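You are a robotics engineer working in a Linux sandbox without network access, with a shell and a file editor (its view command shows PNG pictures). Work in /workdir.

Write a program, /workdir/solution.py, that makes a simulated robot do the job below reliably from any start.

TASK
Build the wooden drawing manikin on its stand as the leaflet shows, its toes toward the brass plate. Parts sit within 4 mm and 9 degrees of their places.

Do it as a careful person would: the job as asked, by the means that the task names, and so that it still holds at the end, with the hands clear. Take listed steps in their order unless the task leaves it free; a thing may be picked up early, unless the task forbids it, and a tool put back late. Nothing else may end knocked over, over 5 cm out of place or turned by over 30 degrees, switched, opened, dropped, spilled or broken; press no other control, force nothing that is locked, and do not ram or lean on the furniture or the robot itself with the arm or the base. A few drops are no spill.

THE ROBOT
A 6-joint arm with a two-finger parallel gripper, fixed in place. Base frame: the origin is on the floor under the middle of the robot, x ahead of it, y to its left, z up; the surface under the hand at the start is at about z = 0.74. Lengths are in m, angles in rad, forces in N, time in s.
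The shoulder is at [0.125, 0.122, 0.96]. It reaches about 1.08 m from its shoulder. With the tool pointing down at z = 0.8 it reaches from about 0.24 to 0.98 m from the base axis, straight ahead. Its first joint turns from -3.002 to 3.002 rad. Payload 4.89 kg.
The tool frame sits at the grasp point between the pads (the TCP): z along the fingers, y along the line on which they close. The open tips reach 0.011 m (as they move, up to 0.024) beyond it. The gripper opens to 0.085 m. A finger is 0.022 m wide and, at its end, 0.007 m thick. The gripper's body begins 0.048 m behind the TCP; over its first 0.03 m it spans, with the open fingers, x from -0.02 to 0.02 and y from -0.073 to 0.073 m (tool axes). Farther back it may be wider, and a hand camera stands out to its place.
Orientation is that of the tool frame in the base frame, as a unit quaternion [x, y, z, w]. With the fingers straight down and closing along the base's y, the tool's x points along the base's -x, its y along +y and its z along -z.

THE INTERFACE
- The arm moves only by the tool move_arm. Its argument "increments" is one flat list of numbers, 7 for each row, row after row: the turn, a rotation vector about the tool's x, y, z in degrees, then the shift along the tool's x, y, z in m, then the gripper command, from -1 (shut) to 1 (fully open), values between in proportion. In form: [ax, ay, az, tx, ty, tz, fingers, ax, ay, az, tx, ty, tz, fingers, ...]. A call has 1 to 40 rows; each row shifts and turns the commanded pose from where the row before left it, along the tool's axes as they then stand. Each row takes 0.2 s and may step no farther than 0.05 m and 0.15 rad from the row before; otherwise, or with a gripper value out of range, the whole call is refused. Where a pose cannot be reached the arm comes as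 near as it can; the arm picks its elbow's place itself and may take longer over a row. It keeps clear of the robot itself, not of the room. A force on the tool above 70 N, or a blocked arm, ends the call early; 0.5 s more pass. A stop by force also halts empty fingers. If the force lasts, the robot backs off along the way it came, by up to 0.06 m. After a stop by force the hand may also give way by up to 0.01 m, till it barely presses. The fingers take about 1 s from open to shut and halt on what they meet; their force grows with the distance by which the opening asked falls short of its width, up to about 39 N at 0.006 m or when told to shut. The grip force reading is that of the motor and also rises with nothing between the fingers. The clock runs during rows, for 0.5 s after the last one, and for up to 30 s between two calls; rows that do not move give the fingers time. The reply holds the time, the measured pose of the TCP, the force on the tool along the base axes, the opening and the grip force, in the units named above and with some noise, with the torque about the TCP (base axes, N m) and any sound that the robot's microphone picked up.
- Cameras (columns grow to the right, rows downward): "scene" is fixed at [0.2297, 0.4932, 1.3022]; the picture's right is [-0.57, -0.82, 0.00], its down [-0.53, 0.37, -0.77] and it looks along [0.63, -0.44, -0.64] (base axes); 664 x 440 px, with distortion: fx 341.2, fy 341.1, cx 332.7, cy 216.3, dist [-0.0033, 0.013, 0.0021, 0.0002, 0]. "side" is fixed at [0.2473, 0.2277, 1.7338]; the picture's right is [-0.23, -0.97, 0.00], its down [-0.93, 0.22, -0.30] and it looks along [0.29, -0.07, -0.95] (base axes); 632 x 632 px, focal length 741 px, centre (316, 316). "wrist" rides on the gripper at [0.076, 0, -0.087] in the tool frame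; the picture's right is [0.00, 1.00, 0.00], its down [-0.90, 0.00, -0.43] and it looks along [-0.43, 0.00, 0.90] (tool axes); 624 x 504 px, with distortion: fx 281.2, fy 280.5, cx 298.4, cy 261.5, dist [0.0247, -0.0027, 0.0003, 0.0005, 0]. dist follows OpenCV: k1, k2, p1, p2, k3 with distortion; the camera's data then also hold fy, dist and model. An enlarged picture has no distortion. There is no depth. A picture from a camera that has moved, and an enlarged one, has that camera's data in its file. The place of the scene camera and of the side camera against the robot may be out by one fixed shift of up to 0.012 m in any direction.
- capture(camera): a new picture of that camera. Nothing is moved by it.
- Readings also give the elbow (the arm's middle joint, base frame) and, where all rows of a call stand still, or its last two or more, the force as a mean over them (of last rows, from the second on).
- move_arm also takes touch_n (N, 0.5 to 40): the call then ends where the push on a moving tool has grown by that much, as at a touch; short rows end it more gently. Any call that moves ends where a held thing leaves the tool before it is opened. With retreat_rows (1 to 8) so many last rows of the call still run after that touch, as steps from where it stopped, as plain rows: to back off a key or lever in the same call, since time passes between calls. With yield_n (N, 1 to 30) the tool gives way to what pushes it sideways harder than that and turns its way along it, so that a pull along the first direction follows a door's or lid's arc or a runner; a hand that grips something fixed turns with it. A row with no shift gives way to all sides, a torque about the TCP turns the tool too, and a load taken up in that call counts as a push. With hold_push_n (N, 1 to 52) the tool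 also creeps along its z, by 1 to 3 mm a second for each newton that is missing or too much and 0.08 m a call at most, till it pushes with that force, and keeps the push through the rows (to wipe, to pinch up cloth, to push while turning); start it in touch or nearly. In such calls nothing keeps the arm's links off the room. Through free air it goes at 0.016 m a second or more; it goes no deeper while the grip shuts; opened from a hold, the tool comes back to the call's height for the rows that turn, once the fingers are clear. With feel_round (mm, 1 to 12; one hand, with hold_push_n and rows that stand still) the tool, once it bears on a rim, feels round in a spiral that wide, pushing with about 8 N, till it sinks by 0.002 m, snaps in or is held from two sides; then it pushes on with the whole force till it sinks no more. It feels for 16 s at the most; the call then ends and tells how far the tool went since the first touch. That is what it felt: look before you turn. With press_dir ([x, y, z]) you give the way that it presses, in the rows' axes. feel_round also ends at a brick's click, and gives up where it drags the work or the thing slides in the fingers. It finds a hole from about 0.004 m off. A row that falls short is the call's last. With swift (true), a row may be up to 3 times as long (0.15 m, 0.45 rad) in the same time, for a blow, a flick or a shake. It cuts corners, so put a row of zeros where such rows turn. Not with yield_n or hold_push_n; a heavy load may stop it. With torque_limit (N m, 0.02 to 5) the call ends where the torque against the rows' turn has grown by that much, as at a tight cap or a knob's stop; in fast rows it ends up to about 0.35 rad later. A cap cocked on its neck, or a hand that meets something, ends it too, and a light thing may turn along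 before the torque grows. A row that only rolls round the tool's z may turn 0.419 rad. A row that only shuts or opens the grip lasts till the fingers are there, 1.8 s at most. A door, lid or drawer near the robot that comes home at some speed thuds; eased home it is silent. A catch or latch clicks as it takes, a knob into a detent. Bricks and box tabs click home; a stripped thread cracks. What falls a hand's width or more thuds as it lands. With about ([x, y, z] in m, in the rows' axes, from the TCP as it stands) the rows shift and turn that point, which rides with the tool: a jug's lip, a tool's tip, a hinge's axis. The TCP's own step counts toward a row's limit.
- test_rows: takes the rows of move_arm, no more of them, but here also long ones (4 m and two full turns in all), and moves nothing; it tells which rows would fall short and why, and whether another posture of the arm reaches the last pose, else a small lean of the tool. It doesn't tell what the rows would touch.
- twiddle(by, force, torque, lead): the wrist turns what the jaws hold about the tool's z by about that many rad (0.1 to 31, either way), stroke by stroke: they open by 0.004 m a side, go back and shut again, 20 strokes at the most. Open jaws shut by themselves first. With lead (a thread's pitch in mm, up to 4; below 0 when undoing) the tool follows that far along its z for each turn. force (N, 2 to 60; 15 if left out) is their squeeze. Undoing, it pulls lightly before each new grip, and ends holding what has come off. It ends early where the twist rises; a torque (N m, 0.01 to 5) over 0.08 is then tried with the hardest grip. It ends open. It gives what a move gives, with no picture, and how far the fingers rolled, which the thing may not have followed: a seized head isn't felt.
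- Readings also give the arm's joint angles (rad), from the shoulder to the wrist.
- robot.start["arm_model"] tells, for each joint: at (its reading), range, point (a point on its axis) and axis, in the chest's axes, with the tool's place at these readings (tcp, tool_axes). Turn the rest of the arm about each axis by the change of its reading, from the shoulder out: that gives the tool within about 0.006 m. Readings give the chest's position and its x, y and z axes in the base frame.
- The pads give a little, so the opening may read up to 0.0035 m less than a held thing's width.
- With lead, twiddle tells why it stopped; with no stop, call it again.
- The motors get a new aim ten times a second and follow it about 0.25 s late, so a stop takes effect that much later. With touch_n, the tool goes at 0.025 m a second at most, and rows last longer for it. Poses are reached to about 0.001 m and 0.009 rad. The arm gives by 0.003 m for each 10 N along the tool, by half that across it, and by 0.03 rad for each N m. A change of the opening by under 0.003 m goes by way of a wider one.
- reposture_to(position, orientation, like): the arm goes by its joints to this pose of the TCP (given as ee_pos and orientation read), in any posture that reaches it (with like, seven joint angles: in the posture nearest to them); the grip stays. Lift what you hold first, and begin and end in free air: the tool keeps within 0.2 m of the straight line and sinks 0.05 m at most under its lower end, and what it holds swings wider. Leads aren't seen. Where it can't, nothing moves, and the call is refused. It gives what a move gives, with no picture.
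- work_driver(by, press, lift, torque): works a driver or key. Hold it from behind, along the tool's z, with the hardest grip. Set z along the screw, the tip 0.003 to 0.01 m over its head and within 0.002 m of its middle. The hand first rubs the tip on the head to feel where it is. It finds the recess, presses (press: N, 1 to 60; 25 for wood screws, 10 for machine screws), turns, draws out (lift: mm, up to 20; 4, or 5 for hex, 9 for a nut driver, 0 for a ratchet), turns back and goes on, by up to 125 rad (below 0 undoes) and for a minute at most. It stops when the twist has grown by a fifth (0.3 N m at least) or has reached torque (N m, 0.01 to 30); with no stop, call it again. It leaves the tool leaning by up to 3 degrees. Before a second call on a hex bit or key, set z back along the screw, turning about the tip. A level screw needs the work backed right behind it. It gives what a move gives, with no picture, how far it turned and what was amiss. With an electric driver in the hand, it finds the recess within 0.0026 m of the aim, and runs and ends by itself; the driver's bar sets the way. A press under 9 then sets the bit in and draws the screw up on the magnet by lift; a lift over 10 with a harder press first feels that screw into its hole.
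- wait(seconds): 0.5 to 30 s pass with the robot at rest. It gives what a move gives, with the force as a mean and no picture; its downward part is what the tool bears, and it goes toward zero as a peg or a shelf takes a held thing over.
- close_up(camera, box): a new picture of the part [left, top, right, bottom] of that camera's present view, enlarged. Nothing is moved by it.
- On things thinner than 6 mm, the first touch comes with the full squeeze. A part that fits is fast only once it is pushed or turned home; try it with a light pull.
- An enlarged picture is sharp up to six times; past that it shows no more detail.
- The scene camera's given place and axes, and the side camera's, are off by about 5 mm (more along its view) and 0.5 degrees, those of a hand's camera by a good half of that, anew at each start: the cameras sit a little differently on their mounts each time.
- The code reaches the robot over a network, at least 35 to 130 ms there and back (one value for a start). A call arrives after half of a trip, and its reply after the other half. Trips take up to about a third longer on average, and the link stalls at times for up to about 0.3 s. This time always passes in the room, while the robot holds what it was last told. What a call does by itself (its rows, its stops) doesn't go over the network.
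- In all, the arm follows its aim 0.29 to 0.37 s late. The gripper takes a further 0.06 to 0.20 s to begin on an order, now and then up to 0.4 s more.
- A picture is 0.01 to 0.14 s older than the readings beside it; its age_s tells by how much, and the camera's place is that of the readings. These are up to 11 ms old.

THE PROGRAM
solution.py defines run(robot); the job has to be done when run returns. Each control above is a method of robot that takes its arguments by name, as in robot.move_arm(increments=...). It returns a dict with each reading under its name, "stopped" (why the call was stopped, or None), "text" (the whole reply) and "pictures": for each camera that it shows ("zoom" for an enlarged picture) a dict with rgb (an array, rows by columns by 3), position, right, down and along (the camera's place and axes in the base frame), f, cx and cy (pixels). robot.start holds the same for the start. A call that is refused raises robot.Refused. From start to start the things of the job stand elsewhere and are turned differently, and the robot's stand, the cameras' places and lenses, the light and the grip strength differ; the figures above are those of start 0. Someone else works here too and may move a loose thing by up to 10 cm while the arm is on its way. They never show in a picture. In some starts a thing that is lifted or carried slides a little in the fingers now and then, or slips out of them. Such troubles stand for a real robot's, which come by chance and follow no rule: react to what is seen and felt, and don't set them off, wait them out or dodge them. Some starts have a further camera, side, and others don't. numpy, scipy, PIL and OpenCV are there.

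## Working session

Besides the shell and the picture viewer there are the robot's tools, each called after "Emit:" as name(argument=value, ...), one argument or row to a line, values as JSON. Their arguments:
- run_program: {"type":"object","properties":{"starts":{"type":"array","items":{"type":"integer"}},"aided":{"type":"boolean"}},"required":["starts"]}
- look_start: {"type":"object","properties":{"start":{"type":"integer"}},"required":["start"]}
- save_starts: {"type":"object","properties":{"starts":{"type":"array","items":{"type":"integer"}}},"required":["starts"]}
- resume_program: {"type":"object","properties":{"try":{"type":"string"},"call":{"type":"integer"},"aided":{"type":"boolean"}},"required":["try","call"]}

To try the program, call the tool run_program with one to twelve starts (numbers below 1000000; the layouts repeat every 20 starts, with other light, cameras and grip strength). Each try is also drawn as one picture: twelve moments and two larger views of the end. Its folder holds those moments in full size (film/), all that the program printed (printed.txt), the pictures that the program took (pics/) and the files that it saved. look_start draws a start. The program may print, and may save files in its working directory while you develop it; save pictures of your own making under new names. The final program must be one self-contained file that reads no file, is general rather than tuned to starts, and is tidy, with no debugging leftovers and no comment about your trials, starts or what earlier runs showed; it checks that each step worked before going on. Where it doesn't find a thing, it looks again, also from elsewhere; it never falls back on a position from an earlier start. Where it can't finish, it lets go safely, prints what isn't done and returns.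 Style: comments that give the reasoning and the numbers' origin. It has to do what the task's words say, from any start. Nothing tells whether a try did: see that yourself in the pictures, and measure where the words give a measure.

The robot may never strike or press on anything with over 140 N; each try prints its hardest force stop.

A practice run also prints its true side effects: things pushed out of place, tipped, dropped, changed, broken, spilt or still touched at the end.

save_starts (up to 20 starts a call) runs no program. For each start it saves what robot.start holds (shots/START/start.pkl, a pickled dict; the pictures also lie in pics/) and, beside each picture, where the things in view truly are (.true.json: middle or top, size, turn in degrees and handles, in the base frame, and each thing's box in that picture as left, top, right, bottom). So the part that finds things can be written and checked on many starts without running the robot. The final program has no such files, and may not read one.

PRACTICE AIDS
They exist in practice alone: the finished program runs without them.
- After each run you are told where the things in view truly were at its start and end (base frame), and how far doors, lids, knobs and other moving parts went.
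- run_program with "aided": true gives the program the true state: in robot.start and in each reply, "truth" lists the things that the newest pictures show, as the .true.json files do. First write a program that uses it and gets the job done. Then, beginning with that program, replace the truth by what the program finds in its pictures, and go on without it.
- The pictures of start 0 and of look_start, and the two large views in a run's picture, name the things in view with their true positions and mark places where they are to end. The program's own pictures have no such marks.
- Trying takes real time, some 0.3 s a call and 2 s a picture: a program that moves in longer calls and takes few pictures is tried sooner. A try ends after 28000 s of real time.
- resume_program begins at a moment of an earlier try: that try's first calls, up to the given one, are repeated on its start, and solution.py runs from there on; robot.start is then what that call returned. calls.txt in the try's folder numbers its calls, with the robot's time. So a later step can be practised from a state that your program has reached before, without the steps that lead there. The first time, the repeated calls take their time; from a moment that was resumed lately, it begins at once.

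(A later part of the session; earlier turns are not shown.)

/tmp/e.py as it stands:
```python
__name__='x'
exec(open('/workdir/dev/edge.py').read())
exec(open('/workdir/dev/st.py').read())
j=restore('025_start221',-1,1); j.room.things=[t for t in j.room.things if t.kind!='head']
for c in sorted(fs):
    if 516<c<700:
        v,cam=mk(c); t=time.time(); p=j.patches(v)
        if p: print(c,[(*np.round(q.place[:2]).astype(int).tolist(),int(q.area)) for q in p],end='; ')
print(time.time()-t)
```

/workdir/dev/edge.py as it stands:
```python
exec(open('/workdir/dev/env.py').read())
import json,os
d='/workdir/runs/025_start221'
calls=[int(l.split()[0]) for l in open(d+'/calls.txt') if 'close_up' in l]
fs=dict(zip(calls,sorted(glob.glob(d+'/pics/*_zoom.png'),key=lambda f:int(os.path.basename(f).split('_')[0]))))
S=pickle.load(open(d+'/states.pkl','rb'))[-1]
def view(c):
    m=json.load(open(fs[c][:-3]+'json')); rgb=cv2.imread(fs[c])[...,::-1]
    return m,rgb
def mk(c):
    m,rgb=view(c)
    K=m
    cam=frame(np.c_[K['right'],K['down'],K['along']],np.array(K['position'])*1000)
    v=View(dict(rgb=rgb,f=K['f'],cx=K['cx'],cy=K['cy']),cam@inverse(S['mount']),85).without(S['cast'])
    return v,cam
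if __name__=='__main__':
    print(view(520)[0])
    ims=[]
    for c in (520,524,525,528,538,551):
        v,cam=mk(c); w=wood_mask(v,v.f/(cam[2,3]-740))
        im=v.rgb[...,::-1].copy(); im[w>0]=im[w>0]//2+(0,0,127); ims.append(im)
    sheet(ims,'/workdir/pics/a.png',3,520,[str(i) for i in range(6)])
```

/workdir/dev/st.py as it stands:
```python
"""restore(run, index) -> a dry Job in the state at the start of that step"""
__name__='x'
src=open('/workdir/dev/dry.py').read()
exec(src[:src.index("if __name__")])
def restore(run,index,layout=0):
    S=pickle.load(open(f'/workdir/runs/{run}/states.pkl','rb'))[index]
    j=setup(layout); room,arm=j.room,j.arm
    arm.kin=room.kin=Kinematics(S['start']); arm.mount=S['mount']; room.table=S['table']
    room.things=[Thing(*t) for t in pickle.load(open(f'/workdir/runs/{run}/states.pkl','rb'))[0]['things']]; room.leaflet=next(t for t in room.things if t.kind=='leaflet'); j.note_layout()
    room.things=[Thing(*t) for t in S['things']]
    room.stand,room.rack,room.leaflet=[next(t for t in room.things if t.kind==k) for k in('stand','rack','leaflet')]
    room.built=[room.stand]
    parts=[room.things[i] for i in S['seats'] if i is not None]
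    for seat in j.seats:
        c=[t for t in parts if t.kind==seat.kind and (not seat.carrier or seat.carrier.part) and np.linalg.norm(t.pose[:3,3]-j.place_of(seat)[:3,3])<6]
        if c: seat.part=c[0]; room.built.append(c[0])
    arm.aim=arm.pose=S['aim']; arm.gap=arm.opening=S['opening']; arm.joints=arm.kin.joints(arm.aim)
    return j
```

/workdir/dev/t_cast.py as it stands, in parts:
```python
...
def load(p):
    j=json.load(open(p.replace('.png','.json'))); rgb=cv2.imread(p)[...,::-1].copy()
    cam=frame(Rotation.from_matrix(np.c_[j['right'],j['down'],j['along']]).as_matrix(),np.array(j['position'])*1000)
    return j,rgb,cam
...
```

```bash
cd /workdir && ls dev runs | head -150 | tr '\n' ' '; echo; ls runs/031_start262; tail -30 runs/031_start262/log.txt | cut -c1-400; cat dev/dbg.py | head -80
```

```text
dev: blk.py build.py collect.py data.py dbg.py dry.py dry2.py dry3.py dry4.py dry5.py dry6.py ed1.py ed10.py ed11.py ed12.py ed2.py ed3.py ed4.py ed5.py ed6.py ed7.py ed8.py ed9.py edge.py ends_033_034.png env.py exp1.py exp10.py exp2.py exp3.py exp4.py exp5.py exp6.py exp7.py exp8.py exp9.py feas.py feas2.py final_A.py i_job_old.py kt.py legs1.py lf.py lg.sh links.py links2.py loop1.py measure_final.py old_job.py ov.py parts0.py parts1.py pc.py plan20.py rep260.py shape.py sl2.py sl3.py sl4.py sl5.py slide0.py src_013 src_018 src_019 src_020pre src_023 src_025 src_026post src_031 st.py stand.py stand2.py stand2_cam.pkl stand2_tool.pkl stand_cam.pkl stand_tool.pkl sub.py t10.py t11.py t2.py t20.py t21.py t22.py t23.py t24.py t3.py t4.py t5.py t6.py t7.py t8.py t9.py t_cast.py t_fit.py t_plan.py truthy.py  runs: 002_start0 003_start0 004_start0 005_start0 006_start0 007_start0 007_start1 007_start2 007_start3 008_start2 009_start0 010_start0 011_start1 011_start10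 011_start13 011_start18 011_start4 011_start7 012_start0 012_start13 012_start4 013_start0 013_start12 013_start16 013_start3 013_start4 013_start6 014_start0 014_start3 015_start3 016_start0 017_start9 018_start0 018_start12 018_start16 018_start17 018_start3 018_start9 019_start100 019_start105 019_start109 019_start114 019_start116 019_start119 021_start109 021_start201 021_start208 021_start210 021_start214 021_start215 022_start109 
calls.txt
film.png
fits1.pkl
fits2.pkl
log.txt
ov_001_find_leaflet_leaflet.jpg
ov_002_find_turn_stand.jpg
ov_003_measure_stand_stand.jpg
ov_004_scan_rack.jpg
ov_005_identify_thigh.jpg
ov_006_identify_pelvis.jpg
ov_007_identify_thigh.jpg
ov_008_identify_shin.jpg
ov_009_identify_shin.jpg
ov_010_identify_forearm.jpg
ov_011_identify_forearm.jpg
ov_012_identify_foot.jpg
ov_013_identify_head.jpg
ov_014_identify_chest.jpg
ov_015_identify_upper_arm.jpg
ov_016_identify_waist_ball.jpg
ov_017_lean.jpg
ov_018_identify_foot.jpg
ov_019_lean.jpg
ov_020_identify_foot.jpg
ov_021_leaning_part_foot.jpg
ov_022_lean.jpg
ov_023_identify_upper_arm.jpg
ov_024_lean.jpg
ov_025_leaning_part_foot.jpg
ov_026_lean.jpg
ov_027_identify_foot.jpg
ov_028_leaning_part_foot.jpg
ov_029_lean.jpg
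ov_030_identify_foot.jpg
ov_031_leaning_part_foot.jpg
ov_032_lean.jpg
ov_033_come_over_foot.jpg
ov_034_scan_rack.jpg
ov_035_lean.jpg
ov_036_lean.jpg
ov_037_identify_foot.jpg
ov_038_come_over_foot.jpg
ov_039_slide_foot.jpg
ov_040_stand_has_moved_stand.jpg
ov_041_slide_foot.jpg
ov_042_stand_has_moved_stand.jpg
ov_043_slide_foot.jpg
ov_044_stand_has_moved_stand.jpg
ov_045_slide_foot.jpg
ov_046_check_seat_foot.jpg
ov_047_come_over_foot.jpg
ov_048_slide_foot.jpg
ov_049_stand_has_moved_stand.jpg
ov_050_slide_foot.jpg
ov_051_stand_has_moved_stand.jpg
ov_052_slide_foot.jpg
ov_053_check_seat_foot.jpg
ov_054_come_over_shin.jpg
ov_055_slide_shin.jpg
ov_056_stand_has_moved_stand.jpg
ov_057_slide_shin.jpg
ov_058_stand_has_moved_stand.jpg
ov_059_slide_shin.jpg
ov_060_stand_has_moved_stand.jpg
ov_061_slide_shin.jpg
ov_062_check_seat_shin.jpg
ov_063_stand_has_moved_stand.jpg
ov_064_stand_has_moved_stand.jpg
ov_065_come_over_shin.jpg
ov_066_slide_shin.jpg
ov_067_stand_has_moved_stand.jpg
ov_068_slide_shin.jpg
ov_069_stand_has_moved_stand.jpg
ov_070_slide_shin.jpg
ov_071_check_seat_shin.jpg
ov_072_come_over_thigh.jpg
ov_073_slide_thigh.jpg
ov_074_stand_has_moved_stand.jpg
ov_075_slide_thigh.jpg
ov_076_stand_has_moved_stand.jpg
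ov_077_slide_thigh.jpg
ov_078_stand_has_moved_stand.jpg
ov_079_slide_thigh.jpg
ov_080_check_seat_thigh.jpg
ov_081_come_over_thigh.jpg
ov_082_slide_thigh.jpg
ov_083_stand_has_moved_stand.jpg
ov_084_slide_thigh.jpg
ov_085_stand_has_moved_stand.jpg
ov_086_slide_thigh.jpg
ov_087_stand_has_moved_stand.jpg
ov_088_slide_thigh.jpg
ov_089_check_seat_thigh.jpg
ov_090_stand_has_moved_stand.jpg
ov_091_stand_has_moved_stand.jpg
ov_092_come_over_pelvis.jpg
ov_093_slide_pelvis.jpg
ov_094_slide_pelvis.jpg
ov_095_slide_pelvis.jpg
ov_096_check_seat_pelvis.jpg
ov_097_stand_has_moved_stand.jpg
ov_098_stand_has_moved_stand.jpg
ov_099_come_over_waist_ball.jpg
ov_100_slide_waist_ball.jpg
ov_101_slide_waist_ball.jpg
ov_102_slide_waist_ball.jpg
ov_103_check_seat_waist_ball.jpg
ov_104_examine_waist_ball.jpg
ov_105_stand_has_moved_stand.jpg
ov_106_stand_has_moved_stand.jpg
ov_107_come_over_chest.jpg
ov_108_slide_chest.jpg
ov_109_slide_chest.jpg
ov_110_slide_chest.jpg
ov_111_check_seat_chest.jpg
ov_112_come_over_head.jpg
ov_113_slide_head.jpg
ov_114_slide_head.jpg
ov_115_slide_head.jpg
ov_116_slide_head.jpg
ov_117_check_seat_head.jpg
ov_118_follow_play_chest.jpg
ov_119_stand_has_moved_stand.jpg
ov_120_stand_has_moved_stand.jpg
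ov_121_come_over_upper_arm.jpg
ov_122_slide_upper_arm.jpg
ov_123_stand_has_moved_stand.jpg
ov_124_slide_upper_arm.jpg
ov_125_stand_has_moved_stand.jpg
ov_126_slide_upper_arm.jpg
ov_127_check_seat_upper_arm.jpg
ov_128_follow_play_chest.jpg
ov_129_stand_has_moved_stand.jpg
ov_130_stand_has_moved_stand.jpg
ov_131_come_over_upper_arm.jpg
ov_132_slide_upper_arm.jpg
ov_133_stand_has_moved_stand.jpg
ov_134_slide_upper_arm.jpg
ov_135_stand_has_moved_stand.jpg
ov_136_slide_upper_arm.jpg
ov_137_check_seat_upper_arm.jpg
ov_138_follow_play_chest.jpg
ov_139_follow_play_upper_arm.jpg
ov_140_stand_has_moved_stand.jpg
ov_141_stand_has_moved_stand.jpg
ov_142_come_over_forearm.jpg
ov_143_slide_forearm.jpg
ov_144_stand_has_moved_stand.jpg
ov_145_slide_forearm.jpg
ov_146_stand_has_moved_stand.jpg
ov_147_slide_forearm.jpg
ov_148_follow_play_chest.jpg
ov_149_follow_play_upper_arm.jpg
ov_150_slide_forearm.jpg
ov_151_stand_has_moved_stand.jpg
ov_152_slide_forearm.jpg
ov_153_stand_has_moved_stand.jpg
ov_154_slide_forearm.jpg
ov_155_follow_play_chest.jpg
ov_156_follow_play_upper_arm.jpg
ov_157_slide_forearm.jpg
ov_158_stand_has_moved_stand.jpg
ov_159_slide_forearm.jpg
ov_160_stand_has_moved_stand.jpg
ov_161_slide_forearm.jpg
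ov_162_slide_forearm.jpg
ov_163_slide_forearm.jpg
ov_164_check_seat_forearm.jpg
ov_165_find_turn_stand.jpg
ov_166_measure_stand_stand.jpg
ov_167_follow_play_chest.jpg
ov_168_follow_play_chest.jpg
ov_169_follow_play_upper_arm.jpg
ov_170_examine_head.jpg
ov_171_examine_upper_arm.jpg
ov_172_examine_forearm.jpg
ov_173_follow_play_chest.jpg
ov_174_follow_play_upper_arm.jpg
ov_175_stand_has_moved_stand.jpg
ov_176_stand_has_moved_stand.jpg
ov_177_come_over_forearm.jpg
ov_178_slide_forearm.jpg
ov_179_stand_has_moved_stand.jpg
ov_180_slide_forearm.jpg
ov_181_stand_has_moved_stand.jpg
ov_182_slide_forearm.jpg
ov_183_check_seat_forearm.jpg
ov_184_find_turn_stand.jpg
ov_185_measure_stand_stand.jpg
ov_186_follow_play_chest.jpg
ov_187_follow_play_upper_arm.jpg
ov_188_follow_play_chest.jpg
ov_189_follow_play_upper_arm.jpg
ov_190_examine_head.jpg
ov_191_examine_forearm.jpg
ov_192_examine_forearm.jpg
printed.txt
solution.py
states.pkl
[1699 #697] fit184 find_turn stand [-0.96 -1.48  0.    0.    0.   -0.06] match 0.85 worst 0.78 839 of [0.85 0.63 0.4  0.31 0.35 0.37 0.33 0.35 0.37 0.57 0.39 0.42]
[1700 #697] fit185 measure_stand stand [-0.04  0.2   0.    0.    0.   -0.05] match 0.81 worst 0.73 3394 T [ 0.4 -0.1 -0.9] [ 0.  0. -0.  0.  0. -0.]
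[1700 #697] stand [ 631.6  -242.88  856.86] 179.9 table 740.36
[1712 #700] fit186 follow_play chest [-0.18 -1.23 -0.01  0.04 -0.01 -0.36] match 0.92 84 T [-0.3  0.4 -0.8] yaw -0.5
[1714 #701] fit187 follow_play upper arm [-0.1   0.04  0.   -0.    0.    0.01] match 1.00 103 T [-0.4  0.8  0.3] yaw -0.6
[1714 #701] arms chest [0.3 0.6] -0.4 upper arm [41.8  0.2] -0.3 upper arm [-41.4   0.9] -0.3
[1717 #704] fit188 follow_play chest [ 0.5   0.17 -0.01 -0.02  0.03 -0.83] match 0.81 81 T [-0.9  0.3 -0.8] yaw 0.3
[1719 #705] fit189 follow_play upper arm [-1.15 -0.5   0.   -0.01 -0.    3.02] match 0.68 91 T [ 1.3 -0.1 -0.7] yaw -2.8
[1719 #705] arms chest [-0.2  0.4] -1.2 upper arm [41.3 -0.6] -1.1 upper arm [-40.7   1.7] 1.9
[1733 #715] fit190 examine head [-1.13  1.27 -7.12  9.79  2.93 -5.81] match 0.93 worst 0.85 129 T [ 0.6  0.1 -0.3] of [0.91 0.91 0.92 0.3  0.93 0.92 0.93 0.92]
[1733 #715] home head [-0.   0.1 -1.2  0.3 -0.   1.9]
[1734 #715] fit191 examine forearm [ 0.47 -1.37 -0.26  1.91  0.27 55.88] match 0.95 worst 0.95 175 T [-0.   0.1 -0.3] yaw 2.3 of [0.95 0.95 0.95 0.93 0.4  0.78 0.94 0.37 0.95 0.92 0.95 0.66]
[1734 #715] home forearm [-0.9 -1.1 -0.2  1.4 -0.6 -2.7]
[1735 #715] fit192 examine forearm [ 1.37  0.15  0.05 -0.23 -0.72 27.75] match 0.97 worst 0.95 169 T [-0.2 -0.6 -0.6] yaw 0.4 of [0.94 0.95 0.95 0.87 0.96 0.59 0.95 0.91 0.65 0.97 0.93 0.58]
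[1735 #715] home forearm [ 1.3 -0.5  0.  -0.4 -0.6 -1.7]
[1735 #715] inspected
[1738 #717] VERDICT foot [ 0.1  0.3 -0. ] 1.0
[1738 #717] VERDICT foot [ 0.1 -0.2 -0. ] 0.0
[1738 #717] VERDICT shin [-0.1 -0.3  0. ] 
[1738 #717] VERDICT shin [-0.1  0.3  0. ] 
[1738 #717] VERDICT thigh [-0.1  0.3  0. ] 
[1738 #717] VERDICT thigh [-0.1 -0.3  0. ] 
[1738 #717] VERDICT pelvis [-0.1 -0.  -0. ] 0.0
[1738 #717] VERDICT waist ball [ 0.9  0.  -0. ] 0.0
[1738 #717] VERDICT chest [ 0.9  0.  -0.6] 0.0
[1738 #717] VERDICT head [-0.1 -0.  -1.1] 
[1738 #717] VERDICT upper arm [-0.4 -0.2 -1.4] 0.0
[1738 #717] VERDICT upper arm [ 1.2  0.2 -0.4] 0.0
[1738 #717] VERDICT forearm [-2.1 -0.7 -3.1] 1.0
[1738 #717] VERDICT forearm [ 3.9  1.7 -3.1] -2.0
import pickle,time,sys,traceback
np.set_printoptions(precision=2,suppress=True,linewidth=200)
LOG=open('log.txt','w',buffering=1); T0=time.time(); NP=[0]; NC=[0]; TRUE={}; LASTV=[None]; RECN=[0,None]
def log(*a): print(f'[{time.time()-T0:.0f} #{NC[0]}]',*a,file=LOG)
def rec(d):
    if RECN[1] is None or RECN[1].tell()>3e7: RECN[0]+=1; RECN[1]=open(f'fits{RECN[0]}.pkl','wb')
    pickle.dump(d,RECN[1]); RECN[1].flush()
def overlay(view,mount,things,others=(),scale=1):
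    im=view.rgb[...,::-1].copy()
    at=outline(view,view.tool@mount,posed(things),posed(others),4)[1]
    for u in at: cv2.circle(im,(int(round(u[0])),int(round(u[1]))),1,(255,0,0),-1)
    return im
def save(name,im):
    NP[0]+=1; cv2.imwrite(f'ov_{NP[0]:03d}_{name.replace(" ","_")}.jpg',im,[1,80])
def d6(T): return np.r_[T[:3,3],np.degrees(rotvec(T))]
def packv(v): return dict(rgb=cv2.imencode('.jpg',v.rgb,[1,97,cv2.IMWRITE_JPEG_SAMPLING_FACTOR,cv2.IMWRITE_JPEG_SAMPLING_FACTOR_444])[1],f=v.f,cx=v.centre[0]+.5,cy=v.centre[1]+.5,tool=v.tool,gap=v.gap)
_fit=Lookout.fit; PEND=[]
def terr(self,t):
    """true middle less mine"""
    tr=getattr(self.arm.robot,'truth_',None)
    if not tr: return []
    c=[np.array(o['centre'])*1000-t.middle for o in tr if t.kind in o['name'] and 'centre' in o]
    if not c: return ['T?']
    o=[o for o in tr if t.kind in o['name'] and 'centre' in o][int(np.argmin([np.linalg.norm(x) for x in c]))]
    extra=['yaw %.1f'%wrapped(o['yaw']-yaw_of(t.pose),180)] if t.kind in('forearm','upper arm','chest') and 'yaw' in o else []
    return ['T',np.round(min(c,key=np.linalg.norm),1),*extra]
def flush():
    if not PEND: return
    P=PEND[:]; PEND.clear(); self,who,f,th,oth,views,freedom,doubt,k,mount=max(P,key=lambda p:p[2].match*min(1,p[2].points/60))
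    now=[Thing(a,f.change@b) for a,b in th]; others=[Thing(*o) for o in oth]
    save(who+'_'+th[0][0],overlay(views[-1 if who=='identify' else 0],f.mount,now,others))
    log(f'fit{NP[0]}',who,th[0][0],d6(inverse(f.pivot)@f.change@f.pivot),'match %.2f'%f.match,*(['worst %.2f'%f.worst] if len(views)>1 else []),f.points,*([] if who in('stand_has_moved','find_turn') else terr(self,now[0])),*([d6(inverse(mount)@f.mount)] if k.get('mount_freedom') else []),*(['of',np.array([p[2].match for p in P])[:12]] if len(P)>1 else []))
    rec(dict(n=NP[0],who=who,things=th,others=oth,views=[packv(v) for v in views],mount=mount,pivot=f.pivot,freedom=freedom,doubt=doubt,k=k))
def fit_dbg(self,things,views,freedom,doubt,pivot=None,**k):
    fr=sys._getframe(1); fr=fr.f_back if fr.f_code.co_name in('refit','find_on') else fr; who=fr.f_code.co_name; who={'flat_part':'identify'}.get(who,who)
    if PEND and (PEND[0][5][0] is not views[0] or PEND[0][1]!=who): flush()
    f=_fit(self,things,views,freedom,doubt,pivot,**k)
    PEND.append((self,who,f,[(t.kind,t.pose) for t in things],[(t.kind,t.pose) for t in self.room.things if t not in things],views,freedom,doubt,k,self.arm.mount))
    if who not in('identify','examine','leaning_part','find_turn','find_leaflet'): flush()
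    return f
Lookout.fit=fit_dbg
KNOWN={'stopped','text','time_s','ee_pos','orientation','force','ft_torque','finger_gap','finger_force','joint angles','elbow','chest position','chest axes','pictures','truth','mean force',"joints allow a turn about the tool's z of"}
class Spy:
    def __init__(s,r): s.r=r; s.start=r.start; s.Refused=r.Refused; s.job=None; s.end=None; s.truth_=None
    def __getattr__(s,n):
        def call(**k):
            flush(); r=getattr(s.r,n)(**k); NC[0]+=1; s.last=r
            if r.get('truth'): s.truth_=r['truth']
            if n=='test_rows' and 'short' in r['text']: log('       refused',len(k['increments'])//7,r['text'][:150])
            odd={a[:60]:str(b)[:80] for a,b in r.items() if a not in KNOWN and not a.startswith('stopped in row')}
            if 'ee_pos' in r:
                who=sys._getframe(1); names=[]
                while who and len(names)<6: names.append(who.f_code.co_name); who=who.f_back
                j=s.job; P=frame(Rotation.from_quat(r['orientation']).as_matrix(),np.array(r['ee_pos'])*1000)
                stop=r['stopped'] and ('TOUCH' if 'as much as' in r['stopped'] else 'STOP '+r['stopped'][:200])
                if 'release' in names and 'let_go' not in names: log('LINE UP',j.room.stand.pose[:3,:3].T@((P@j.load.grip)[:3,3]-s.seat.carrier.carrier.part.pose[:3,3]),'F',r['force'])
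                elif ('insert' in names or 'press' in names) and s.end is not None and j.load:
                    Rz=s.job.room.stand.pose[:3,:3]
                    log('      ',[q for q in names if q in('feel','rest','go','press')][0],Rz.T@s.end[:3,:3]@(inverse(s.end)@P@j.load.grip)[:3,3] if j.load.thing.kind!='forearm' else (inverse(j.place_of(s.seat))@P@j.load.grip)[:3,3],'F',Rz.T@r.get('mean force',r['force']),stop or '',odd or '')
                elif stop or odd or names[1]=='fingers': log('      ' if not(stop or odd) else '  !',*names[1:4],'gap',round(r['finger_gap']*1000,1),'F',r['force'],'z',r['ee_pos'][2],stop or '',odd or '')
            return r
        return call
_init=Lookout.__init__
def init_dbg(self,robot):
    spy=Spy(robot); _init(self,spy); spy.job=self; JOB[0]=self
Lookout.__init__=init_dbg
def wrap(cls,name,before=None,after=None):
    f=getattr(cls,name)
    def g(self,*a,**k):
        if before: before(self,*a,**k)
        try: r=f(self,*a,**k)
        except (Trouble,Hopeless) as e:
            flush()
            if not getattr(e,'logged',0): log('TROUBLE in',name,':',e); e.logged=1
            raise
        flush()
        if after: after(self,r,*a,**k)
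        return r
    g.__code__=g.__code__.replace(co_name='_'); setattr(cls,name,g)
def slim(st):
```

```bash
cd /workdir && ls shots | head -30 | tr '\n' ' '; f=$(ls shots/0/pics/*side*.true.json shots/0/pics/*scene*.true.json 2>/dev/null | head -1); echo $f; python -c "
import json,sys
d=json.load(open('$f'))
for t in (d if isinstance(d,list) else d.get('things',d)): print(t)
"
```

```text
0 1 10 11 12 13 14 15 16 17 18 19 2 200 201 202 203 204 205 206 207 208 209 210 211 212 213 214 215 216 shots/0/pics/000_scene.true.json
{'name': 'manikin stand', 'centre': [0.497, 0.17, 0.856], 'size': [0.14, 0.14, 0.233], 'yaw': -88.0, 'tilt': 0, 'foot_top_z': [0.74, 0.973], 'box': [348, 199, 421, 325]}
{'name': 'manikin foot', 'centre': [0.431, 0.043, 0.75], 'size': [0.022, 0.047, 0.02], 'yaw': 51.0, 'tilt': 0, 'foot_top_z': [0.74, 0.76], 'box': [445, 274, 460, 296]}
{'name': 'manikin foot', 'centre': [0.324, 0.052, 0.75], 'size': [0.022, 0.047, 0.02], 'yaw': 56.0, 'tilt': 0, 'foot_top_z': [0.74, 0.76], 'box': [487, 314, 507, 341]}
{'name': 'manikin shin', 'centre': [0.551, 0.36, 0.786], 'size': [0.02, 0.02, 0.068], 'yaw': -106.0, 'tilt': 0, 'foot_top_z': [0.752, 0.82], 'box': [276, 296, 289, 324]}
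{'name': 'manikin shin', 'centre': [0.651, 0.457, 0.786], 'size': [0.02, 0.02, 0.068], 'yaw': -106.0, 'tilt': 0, 'foot_top_z': [0.752, 0.82], 'box': [201, 284, 218, 311]}
{'name': 'manikin thigh', 'centre': [0.635, 0.399, 0.787], 'size': [0.024, 0.024, 0.07], 'yaw': -106.0, 'tilt': 0, 'foot_top_z': [0.752, 0.822], 'box': [235, 274, 251, 303]}
{'name': 'manikin thigh', 'centre': [0.618, 0.341, 0.787], 'size': [0.024, 0.024, 0.07], 'yaw': -106.0, 'tilt': 0, 'foot_top_z': [0.752, 0.822], 'box': [268, 266, 282, 294]}
{'name': 'manikin pelvis', 'centre': [0.523, -0.206, 0.754], 'size': [0.058, 0.032, 0.028], 'yaw': -27.0, 'tilt': 0, 'foot_top_z': [0.74, 0.768], 'box': [481, 203, 500, 225]}
{'name': 'manikin waist ball', 'centre': [0.625, -0.061, 0.749], 'size': [0.026, 0.026, 0.018], 'yaw': 112.0, 'tilt': 0, 'foot_top_z': [0.74, 0.758], 'box': [414, 209, 425, 220]}
{'name': 'manikin chest', 'centre': [0.616, 0.099, 0.773], 'size': [0.106, 0.034, 0.067], 'yaw': -75.0, 'tilt': 0, 'foot_top_z': [0.74, 0.807], 'box': [357, 220, 389, 251]}
{'name': 'manikin head', 'centre': [0.551, -0.002, 0.76], 'size': [0.029, 0.029, 0.04], 'yaw': 165.0, 'tilt': 0, 'foot_top_z': [0.74, 0.78], 'box': [419, 229, 432, 246]}
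{'name': 'manikin upper arm', 'centre': [0.49, -0.069, 0.752], 'size': [0.071, 0.021, 0.024], 'yaw': -86.0, 'tilt': 0, 'foot_top_z': [0.74, 0.764], 'box': [453, 234, 476, 256]}
{'name': 'manikin forearm', 'centre': [0.584, 0.476, 0.784], 'size': [0.017, 0.015, 0.065], 'yaw': -106.0, 'tilt': 0, 'foot_top_z': [0.752, 0.817], 'box': [204, 318, 221, 344]}
{'name': 'manikin upper arm', 'centre': [0.35, -0.089, 0.752], 'size': [0.071, 0.021, 0.024], 'yaw': -107.0, 'tilt': 0, 'foot_top_z': [0.74, 0.764], 'box': [512, 272, 544, 291]}
{'name': 'manikin forearm', 'centre': [0.568, 0.418, 0.784], 'size': [0.017, 0.015, 0.065], 'yaw': -106.0, 'tilt': 0, 'foot_top_z': [0.752, 0.817], 'box': [242, 308, 256, 333]}
{'name': 'leaflet', 'centre': [0.789, -0.051, 0.873], 'size': [0.42, 0.193, 0.265], 'yaw': -93.0, 'tilt': 0, 'foot_top_z': [0.74, 1.005], 'box': [289, 72, 453, 234]}
```

```bash
cd /workdir && ls -d runs/02[6-9]* runs/030* | tr '\n' ' '; echo; grep -l "tilt" runs/*/log.txt runs/*/printed.txt 2>/dev/null | tail; for f in $(grep -l "tilt" runs/*/log.txt runs/*/printed.txt 2>/dev/null | tail -3); do echo == $f; grep "tilt" $f | tail -14 | cut -c1-260; done; for e in 7 8 9; do echo "== exp$e"; head -40 dev/exp$e.py | cut -c1-220; done
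```

```text
runs/026_start221 runs/026_start223 runs/026_start226 runs/026_start228 runs/026_start234 runs/026_start237 runs/027_start244 runs/027_start246 runs/027_start249 runs/027_start259 runs/028_start244 runs/029_start240 runs/029_start241 runs/029_start243 runs/029_start245 runs/029_start252 runs/029_start257 runs/030_start0 
== exp7
def run(robot):
    j=Job(robot); arm,room=j.arm,j.room
    j.find_scene(); L=room.leaflet.pose
    mid=moved(L,(0,75,135)); facing=yaw_of(L)-90
    print(j.view_from(mid,[(d,facing+t,tilt) for d in (420,460,500) for tilt in (25,15,35) for t in (0,20,-20)],(0,-0.3,1)))
    ims=[]
    for x in (-100,100):
        v=j.zoom(moved(L,[(x+a,y,z) for a in (-105,105) for y,z in ((0,7),(148,264))])); ims.append(v.rgb[...,::-1])
    h=min(i.shape[0] for i in ims); cv2.imwrite('leaf.png',np.hstack([i[:h] for i in ims]))
    ims=[]
    for yz in (((74,135),(148,264)),((0,7),(74,135))):
        row=[]
        for x in (-140,0,140):
            v=j.zoom(moved(L,[(x+a,y,z) for a in (-70,70) for y,z in yz])); row.append(cv2.resize(v.rgb[...,::-1],(624,504)))
        ims.append(np.hstack(row))
    cv2.imwrite('leaf2.png',np.vstack(ims))
== exp8
def run(robot):
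    j=Job(robot); arm,room=j.arm,j.room; plain=j.check_seat
    def show(tag):
        j.zoom(room.stand.corners)
        for o in arm.robot.truth_:
            if ('upper arm' in o['name'] or 'chest' in o['name']) and o['centre'][2]>.9: log('PUSHTEST',tag,o['name'],o['centre'],o['tilt'],o['foot_top_z'])
    def check(seat,thing):
        plain(seat,thing)
        if seat.kind!='upper arm' or np.linalg.norm(room.stand.middle[:2]-(497,170))>20: return
        j.check_seat=plain; show('before')
        top=j.place_of(seat)@shift(0,0,15.7+fingertip(0))@pointing(0,0)
        j.reach(lambda:shift(0,0,40)@top,0.1)
        for f in (8,25):
            t=arm.feel(shift(0,0,-14)@top,f,1); arm.rest(); log('PUSHTEST',f,t,arm.force,arm.pose[2,3]-top[2,3]); show('pressed')
            arm.go(shift(0,0,8)@top,3); arm.rest(); show('after')
        arm.go(shift(0,0,40)@top,6)
    j.check_seat=check
    try: j.build()
    except (Trouble,Hopeless) as e:
        print('stopped',e); j.give_up(); j.arm.robot.capture(camera='scene')
== exp9
def run(robot):
    arm=Arm(robot); np.set_printoptions(precision=2,suppress=True,linewidth=200)
    for k in range(6): arm.go(shift(0,0,10*(-1)**k)@arm.aim)
    for size in (0,0.05,0.2,0.5,1,2):
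        errs=[]
        for k in range(10):
            arm.follow([shift(0,size*(-1)**k,0)@arm.aim]); errs.append((arm.pose-arm.aim)[:3,3])
        errs=np.array(errs); print(size,'y',errs[:,1],'std',errs.std(0))
    errs=[]
    for k in range(10):
        arm.fingers(60+6*(k%2)); errs.append((arm.pose-arm.aim)[:3,3])
    errs=np.array(errs); print('fingers','y',errs[:,1],'std',errs.std(0))
    errs=[]
    for k in range(10):
        arm.send([shift(0,0.5*(-1)**k,0)@arm.aim]); errs.append((arm.pose-arm.aim)[:3,3])
    errs=np.array(errs); print('send','y',errs[:,1],'std',errs.std(0))
```

```bash
cd /workdir && ls runs/034_start309/pics | tail -24 | tr '\n' ' '; ls runs/034_start309/pics | wc -l; sed -n 193,225p solution.py; sed -n 636,722p solution.py; sed -n 1436,1502p solution.py; sed -n 1596,1636p solution.py
```

```text
660_zoom.json 660_zoom.png 661_zoom.json 661_zoom.png 664_zoom.json 664_zoom.png 665_zoom.json 665_zoom.png 669_zoom.json 669_zoom.png 670_zoom.json 670_zoom.png 674_zoom.json 674_zoom.png 675_zoom.json 675_zoom.png 676_zoom.json 676_zoom.png 679_zoom.json 679_zoom.png 680_zoom.json 680_zoom.png 681_zoom.json 681_zoom.png 424
OPEN = 85.0


class View:
    """One undistorted picture of the wrist camera, with the tool's pose and opening as it was taken."""

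    def __init__(self, picture, tool, gap):
        self.rgb, self.tool, self.gap = picture["rgb"], tool, gap
        self.f = picture["f"]
        self.centre = np.array([picture["cx"], picture["cy"]]) - 0.5   # pixel centres lie on whole numbers
        self.size = np.array(self.rgb.shape[1::-1])

    def without(self, cast):
        """Take a colour cast out."""
        self.rgb = np.clip(self.rgb / cast, 0, 255).round().astype(np.uint8)
        return self

    def pixels(self, points):
        """Where points, given in the camera's frame, lie in the picture."""
        return self.f * points[..., :2] / np.maximum(points[..., 2:], 1.0) + self.centre

    def rays(self, pixels):
        return np.c_[(pixels - self.centre) / self.f, np.ones(len(pixels))]


class Arm:
    """Turns lists of poses into the robot's rows, and keeps track of the pose that is commanded."""

    # The arm stays within 1 mm and 0.009 rad of its aim, about evenly spread.
    SCATTER = np.diag([0.5 ** 2] * 3 + [0.004 ** 2] * 3)

    def __init__(self, robot):
        self.robot = robot
    freedom is how far the group may be off (x, y, z in mm, then turns about them in degrees), in the axes and
    about the origin of pivot; doubt is how far its edges may be off, in mm. The outcome: change (to be put before
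    the things' poses), mount, match (the share of the expected edge that is found in its place), worst (that
    share in the view that agrees least) and points (how many points of the edge were in view).
    """

    def __init__(self, things, others, views, mount, pivot, freedom, doubt, mount_freedom=(0, 0)):
        self.things, self.others, self.views = things, posed(others), views
        self.pivot, self.given_mount = pivot, mount
        # Each view may be off sideways by 0.15 mm (the readings' rounding), its edges by 0.4 px (glare, blur).
        self.scale = np.r_[freedom[:3], np.radians(freedom[3:]), [mount_freedom[0]] * 3,
                           [np.radians(mount_freedom[1])] * 3, [0.15, 0.15, 0.4] * len(views)]
        self.state = np.zeros(len(self.scale))
        while True:
            self.round(doubt)
            if doubt < 0.3:
                break
            doubt /= 2

    @property
    def change(self):
        return self.pivot @ twist((self.state * self.scale)[:6]) @ inverse(self.pivot)

    @property
    def mount(self):
        return self.given_mount @ twist((self.state * self.scale)[6:12])

    def measure(self, number, doubt):
        """For one view: the edges near the outline, and how the outline moves with the state."""
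        view, values = self.views[number], self.state * self.scale
        column = 12 + 3 * number
        camera = view.tool @ self.mount @ shift(*values[column:column + 2], 0)
        own = [(piece, self.change @ pose) for piece, pose in posed(self.things)]
        spots, at, normals, colours = outline(view, camera, own, self.others, 5)
        if len(at) < 5:
            return None
        local = moved(inverse(camera), spots)
        zoom = view.f / local[:, 2]
        pull = zoom[:, None] * np.c_[normals, -(normals * local[:, :2]).sum(1) / local[:, 2]]
        pivot = self.change @ self.pivot
        turned_pull = pull @ camera[:3, :3].T @ self.pivot[:3, :3]
        slope = np.zeros((len(at), len(values)))
        slope[:, :6] = np.c_[turned_pull, np.cross((spots - pivot[:3, 3]) @ self.pivot[:3, :3], turned_pull)]
        slope[:, 6:12] = -np.c_[pull, np.cross(local, pull)]
        slope[:, column:column + 3] = np.c_[-pull[:, :2], np.ones(len(at))]
        reach = max(3.0, 1.6 * doubt * np.median(zoom))
        offsets, strength = edges_across(view, at + values[column + 2] * normals, normals, colours, reach)
        # The shapes are good to 0.1 mm, an edge to 0.5 px; no view counts for more than 40 independent points.
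        noise = np.hypot(0.5, 0.1 * zoom)
        return slope * self.scale, offsets, strength, np.full(len(at), reach), noise, \
            np.full(len(at), min(1, 40 / len(at)))

    def round(self, doubt):
        measured = [m for m in (self.measure(number, doubt) for number in range(len(self.views))) if m]
        self.match, self.worst, self.points = 0.0, 0.0, 0
        if not measured:
            return
        slope, offsets, strength, reach, noise, share = map(np.concatenate, zip(*measured))
        step = np.zeros(len(self.state))
        for narrowing in (0.6, 0.6, 0.45, 0.45, 0.3, 0.3, 0.2, 0.2):
            # Each point is drawn to its edges by how near and how clear they are; one with none has no say.
            width = np.maximum(narrowing * reach, noise)
            miss = offsets - (slope @ step)[:, None]
            draw = strength * np.exp(-0.5 * (miss / width[:, None]) ** 2)
            total = draw.sum(1) + 1e-9
            weight = share * total / (total + 0.15) / np.maximum(noise, width / 2) ** 2
            normal = slope.T @ (slope * weight[:, None]) + np.eye(len(step))
            step = np.linalg.solve(normal, slope.T @ (weight * (draw * offsets).sum(1) / total) - self.state)
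        self.state = self.state + step
        miss = np.abs(offsets - (slope @ step)[:, None])
        found = ((miss < 2 * noise[:, None]) & (strength > 0.2)).any(1)
        self.match, self.points = np.average(found, weights=share), len(found)
        self.worst = min(part.mean() for part in np.split(found, np.cumsum([len(m[0]) for m in measured])[:-1]))


def sharp_edges(view):
    """A map that is 0 off thin edges. On them it is a complex number with twice their angle, so that an edge
    stays the same where light and dark swap, and with a size near 1 for a step of over 5 % in brightness."""
    picture = cv2.GaussianBlur(view.rgb.astype(np.float32), (0, 0), 1.6)
    square = ((cv2.Sobel(picture, -1, 1, 0) + 1j * cv2.Sobel(picture, -1, 0, 1)) ** 2).mean(2)
    steep, angle = np.sqrt(np.abs(square)), np.angle(square) / 2
    rows, columns = np.indices(steep.shape, np.float32)

    def beside(step):
        return np.maximum(*[cv2.remap(steep, columns + s * np.cos(angle), rows + s * np.sin(angle), cv2.INTER_LINEAR)
                            for s in (-step, step)])


    def way_to(self, goal, opening=None):
        """The best way to goal that the robot itself agrees to, as Room.routes gives them; or None."""
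        arm, room = self.arm, self.room
        gaps = arm.gap, opening or arm.gap
        ways = room.carries(arm.aim, goal, self.load) if self.load else room.routes(arm.aim, goal, gaps)
        for across, inward in itertools.islice(ways, 24):
            anywhere, at_goal = arm.objections(across + inward)
            if not anywhere:
                return across, inward
            if at_goal:
                break
        return None

    def back_out(self):
        """If no way is seen out from among the things, go gently back the way that the hand came in."""
        arm, room, way = self.arm, self.room, [self.arm.aim]
        if not room.is_trapped(arm.aim, arm.gap):
            return
        while arm.trail and not (room.keeps_off(way[-1], arm.gap) and room.passable(way[-1], arm.gap)):
            way += line(way[-1], arm.trail.pop(), 10)
        arm.follow(way, touch_n=10)
        arm.trail = []

    def view_from(self, point, choices, ray=(0, 0, 1)):
        """Go to the first free place of choices (distance, azimuth, tilt) that has point on that ray of the camera."""
        arm, room = self.arm, self.room
        for distance, azimuth, tilt in choices:
            turn = pointing(azimuth, tilt)
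            goal = shift(*point - moved(turn @ arm.mount, unit(ray) * distance)) @ turn
            lower = shift(0, 0, -20) @ goal
            if room.keeps_off(lower, arm.gap) and room.passable(lower, arm.gap, self.load) \
                    and room.clearance(goal, arm.gap, self.load) > 25 and (way := self.way_to(goal)):
                arm.travel(way[0] + way[1])
                return True
        return False

    def zoom(self, points):
        """A picture that these points just fill, enlarged at most the six times that stay sharp."""
        lens = self.arm.lens
        size = np.array(lens["rgb"].shape[1::-1])
        local = moved(inverse(self.arm.pose @ self.arm.mount), points)
        at = lens["f"] * local[:, :2] / np.maximum(local[:, 2:], 10) + [lens["cx"], lens["cy"]]
        low, high = np.clip(at.min(0), 0, size), np.clip(at.max(0), 0, size)
        half = size / 2 * np.clip(((high - low + 24) / size).max(), 1 / 6, 1)
        middle = np.clip((low + high) / 2, half, size - half)
        return self.arm.picture(tuple(np.round(np.r_[middle - half, middle + half])))

    def tiles(self):
        """The upper three fifths of the picture, which the fingers leave free, in two halves that overlap."""
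        height, width = self.arm.lens["rgb"].shape[:2]
        return [self.arm.picture((left * width, 0, (left + 0.6) * width, 0.6 * height)) for left in (0, 0.4)]

    def fit(self, things, views, freedom, doubt, pivot=None, **more):
        if self.load and self.load.thing not in things:
            self.load.thing.pose = views[0].tool @ self.load.grip
        others = [thing for thing in self.room.things if thing not in things]
        pivot = upright(things[0].pose[:3, 3], 0) if pivot is None else pivot
        return Fit(things, others, views, self.arm.mount, pivot, freedom, doubt, **more)

    def refit(self, thing, views, doubt):
        """Fit a part that lies loose. One on its side may have rolled or may lean on something, which it takes two
        views to tell."""
        tipping = (0.3, 4, 4) if lean_of(thing.pose) > 5 and len(views) > 1 else (0.05, 0, 0)
        return self.fit([thing], views, (doubt, doubt, *tipping, 6), doubt,
                        upright(moved(thing.pose, thing.shape.mass_centre), 0))

        stand, found = self.room.stand, []
        for yaw in range(0, 360, 20):
            fit = self.fit(self.room.built, views, (6, 6, 0.01, 0, 0, 6), 8)
            found.append((fit.match - 0.08 * bool(yaw), fit.change @ stand.pose))
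            self.move_built(self.spin_of_stand(20))
        self.move_built(max(found, key=lambda pair: pair[0])[1] @ inverse(stand.pose))

    def measure_stand(self, calibrate=False):
        """The stand's exact pose from all round; with calibrate, also the table's height and the camera's mount."""
        arm, room = self.arm, self.room
        for turn in (180, 130, 230, 180):
            choices = [(distance, bearing_of(room.stand.middle) + turn, 15) for distance in (560, 520, 480)]
            if self.view_from(room.stand.pose[:3, 3], choices, (0, -0.35, 1)):
                self.respot_stand([arm.picture()])
            views = self.view_stand()
            if len(views) < 6 or not self.respot_stand(views):
                continue
            self.find_turn(views[1::2])
            fit = self.fit(room.built, views, (6, 6, 1 if calibrate else 0.01, 0, 0, 6), 8,
                           mount_freedom=(4, 0.4) if calibrate else (0, 0))
            # If the stand was shifted between two views, some of them disagree with the rest.
            if fit.match > 0.6 and fit.worst > 0.45:
                self.move_built(fit.change)
                arm.mount, room.table = fit.mount, room.stand.pose[2, 3]
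                return
        raise Hopeless("the stand is not to be found")

    def stand_has_moved(self):
        """Whether the stand seems to be no longer where it was, by what shows of it from here. If so, find it again."""
        room, here, before = self.room, self.arm.pose, self.room.stand.pose
        if any(np.all(np.less(apart(here, pose), (20, 10))) for pose in self.misleading):
            return False
        fit = self.fit(room.built, [self.arm.picture()], (3, 3, 0.05, 0, 0, 2), 3)
        distance, angle = apart(before, fit.change @ before)
        # One slanting view may be off by 5 mm or 3 degrees, and by more if it shows only a short piece of the edge.
        if fit.points < 40 or fit.match > 0.45 and (fit.points < 100 or distance < 5.5 and angle < 3.5):
            return False
        self.measure_stand()
        self.misleading = self.misleading + [here] if apart(before, room.stand.pose)[0] < 2 else []
        return True
```

```bash
cd /workdir && grep -h PUSHTEST runs/*/log.txt | cut -c1-160 | head -12; cat runs/034_start309/pics/681_zoom.json; echo; ls runs/034_start309/pics/*.png | xargs -n1 basename | head -30 | tr '\n' ' '; echo; ls runs/034_start309/pics/*.png | xargs -n1 basename | tail -30 | tr '\n' ' '; echo; sed -n 1570,1595p solution.py
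```

```text
[1785 #637] PUSHTEST before manikin chest [0.504, 0.171, 0.977] 0 [0.943, 1.011]
[1785 #637] PUSHTEST before manikin upper arm [0.506, 0.104, 0.989] 3 [0.975, 1.003]
[1816 #646] PUSHTEST 8 True [-0.09  0.51  1.47] -3.1550368458437106
[1818 #647] PUSHTEST pressed manikin chest [0.504, 0.171, 0.977] 2 [0.942, 1.012]
[1818 #647] PUSHTEST pressed manikin upper arm [0.506, 0.103, 0.988] 2 [0.975, 1.001]
[1825 #650] PUSHTEST after manikin chest [0.504, 0.171, 0.977] 0 [0.943, 1.011]
[1825 #650] PUSHTEST after manikin upper arm [0.506, 0.104, 0.989] 3 [0.975, 1.003]
[1848 #652] PUSHTEST 25 False [-1.07 -2.87 23.39] -4.455036845843551
[1850 #653] PUSHTEST pressed manikin chest [0.504, 0.17, 0.977] 3 [0.941, 1.013]
[1850 #653] PUSHTEST pressed manikin upper arm [0.506, 0.103, 0.986] 3 [0.972, 1.0]
[1863 #656] PUSHTEST after manikin chest [0.504, 0.171, 0.977] 1 [0.942, 1.012]
[1863 #656] PUSHTEST after manikin upper arm [0.506, 0.103, 0.988] 4 [0.973, 1.002]
{"position": [0.3077, 0.3055, 1.2057], "right": [0.9379, 0.347, -0.0047], "down": [0.174, -0.4585, 0.8715], "along": [0.3002, -0.8182, -0.4904], "f": 808.6, "cx": 556.1, "cy": 627.2, "age_s": 0.016}
000_scene.png 000_side.png 000_wrist.png 003_zoom.png 006_zoom.png 008_zoom.png 010_zoom.png 013_zoom.png 015_zoom.png 020_zoom.png 021_zoom.png 024_zoom.png 025_zoom.png 029_zoom.png 030_zoom.png 033_zoom.png 034_zoom.png 038_zoom.png 039_zoom.png 040_zoom.png 042_zoom.png 043_zoom.png 044_zoom.png 045_zoom.png 046_zoom.png 047_zoom.png 048_zoom.png 049_zoom.png 052_zoom.png 056_zoom.png 
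597_zoom.png 603_zoom.png 607_zoom.png 611_zoom.png 612_zoom.png 614_zoom.png 615_zoom.png 617_zoom.png 618_zoom.png 621_zoom.png 624_zoom.png 645_zoom.png 648_zoom.png 649_zoom.png 652_zoom.png 653_zoom.png 656_zoom.png 657_zoom.png 660_zoom.png 661_zoom.png 664_zoom.png 665_zoom.png 669_zoom.png 670_zoom.png 674_zoom.png 675_zoom.png 676_zoom.png 679_zoom.png 680_zoom.png 681_zoom.png 
        for turn, tilt, row in ((60, 25, 0), (120, -10, 0.15), (180, 45, -0.4), (240, -10, 0), (300, 35, -0.3)):
            choices = [(distance, bearing_of(stand.middle) + turn, lean)
                       for distance in range(240, 500, 30) for lean in (tilt, tilt - 15)]
            if self.view_from(moved(stand.pose, (0, 0, 40)), choices, (0, -0.35 if self.load else row, 1)):
                views += [self.zoom(moved(stand.pose, stand.shape.pieces[0].points)), self.arm.picture()]
        return views

    def move_built(self, change):
        for thing in self.room.built:
            thing.pose = change @ thing.pose

    def spin_of_stand(self, angle):
        """The change of pose that turns the stand about the middle of its disc."""
        disc = self.room.stand.pose @ shift(0, -6, 0)
        return disc @ about("z", angle) @ inverse(disc)

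    def respot_stand(self, views):
        """Put the stand's rough pose on record, if it shows in these views."""
        arm, room = self.arm, self.room
        middle = spot_stand(views, arm.mount, room.table)
        if middle is not None:
            self.move_built(stand_pose(views, arm.mount, middle, room.table) @ inverse(room.stand.pose))
        return middle is not None

    def find_turn(self, views):
        """Fingers and manikin may hide the plate, so try every turn. A fit draws in from 20 degrees off."""xargs: basename: terminated by signal 13
```

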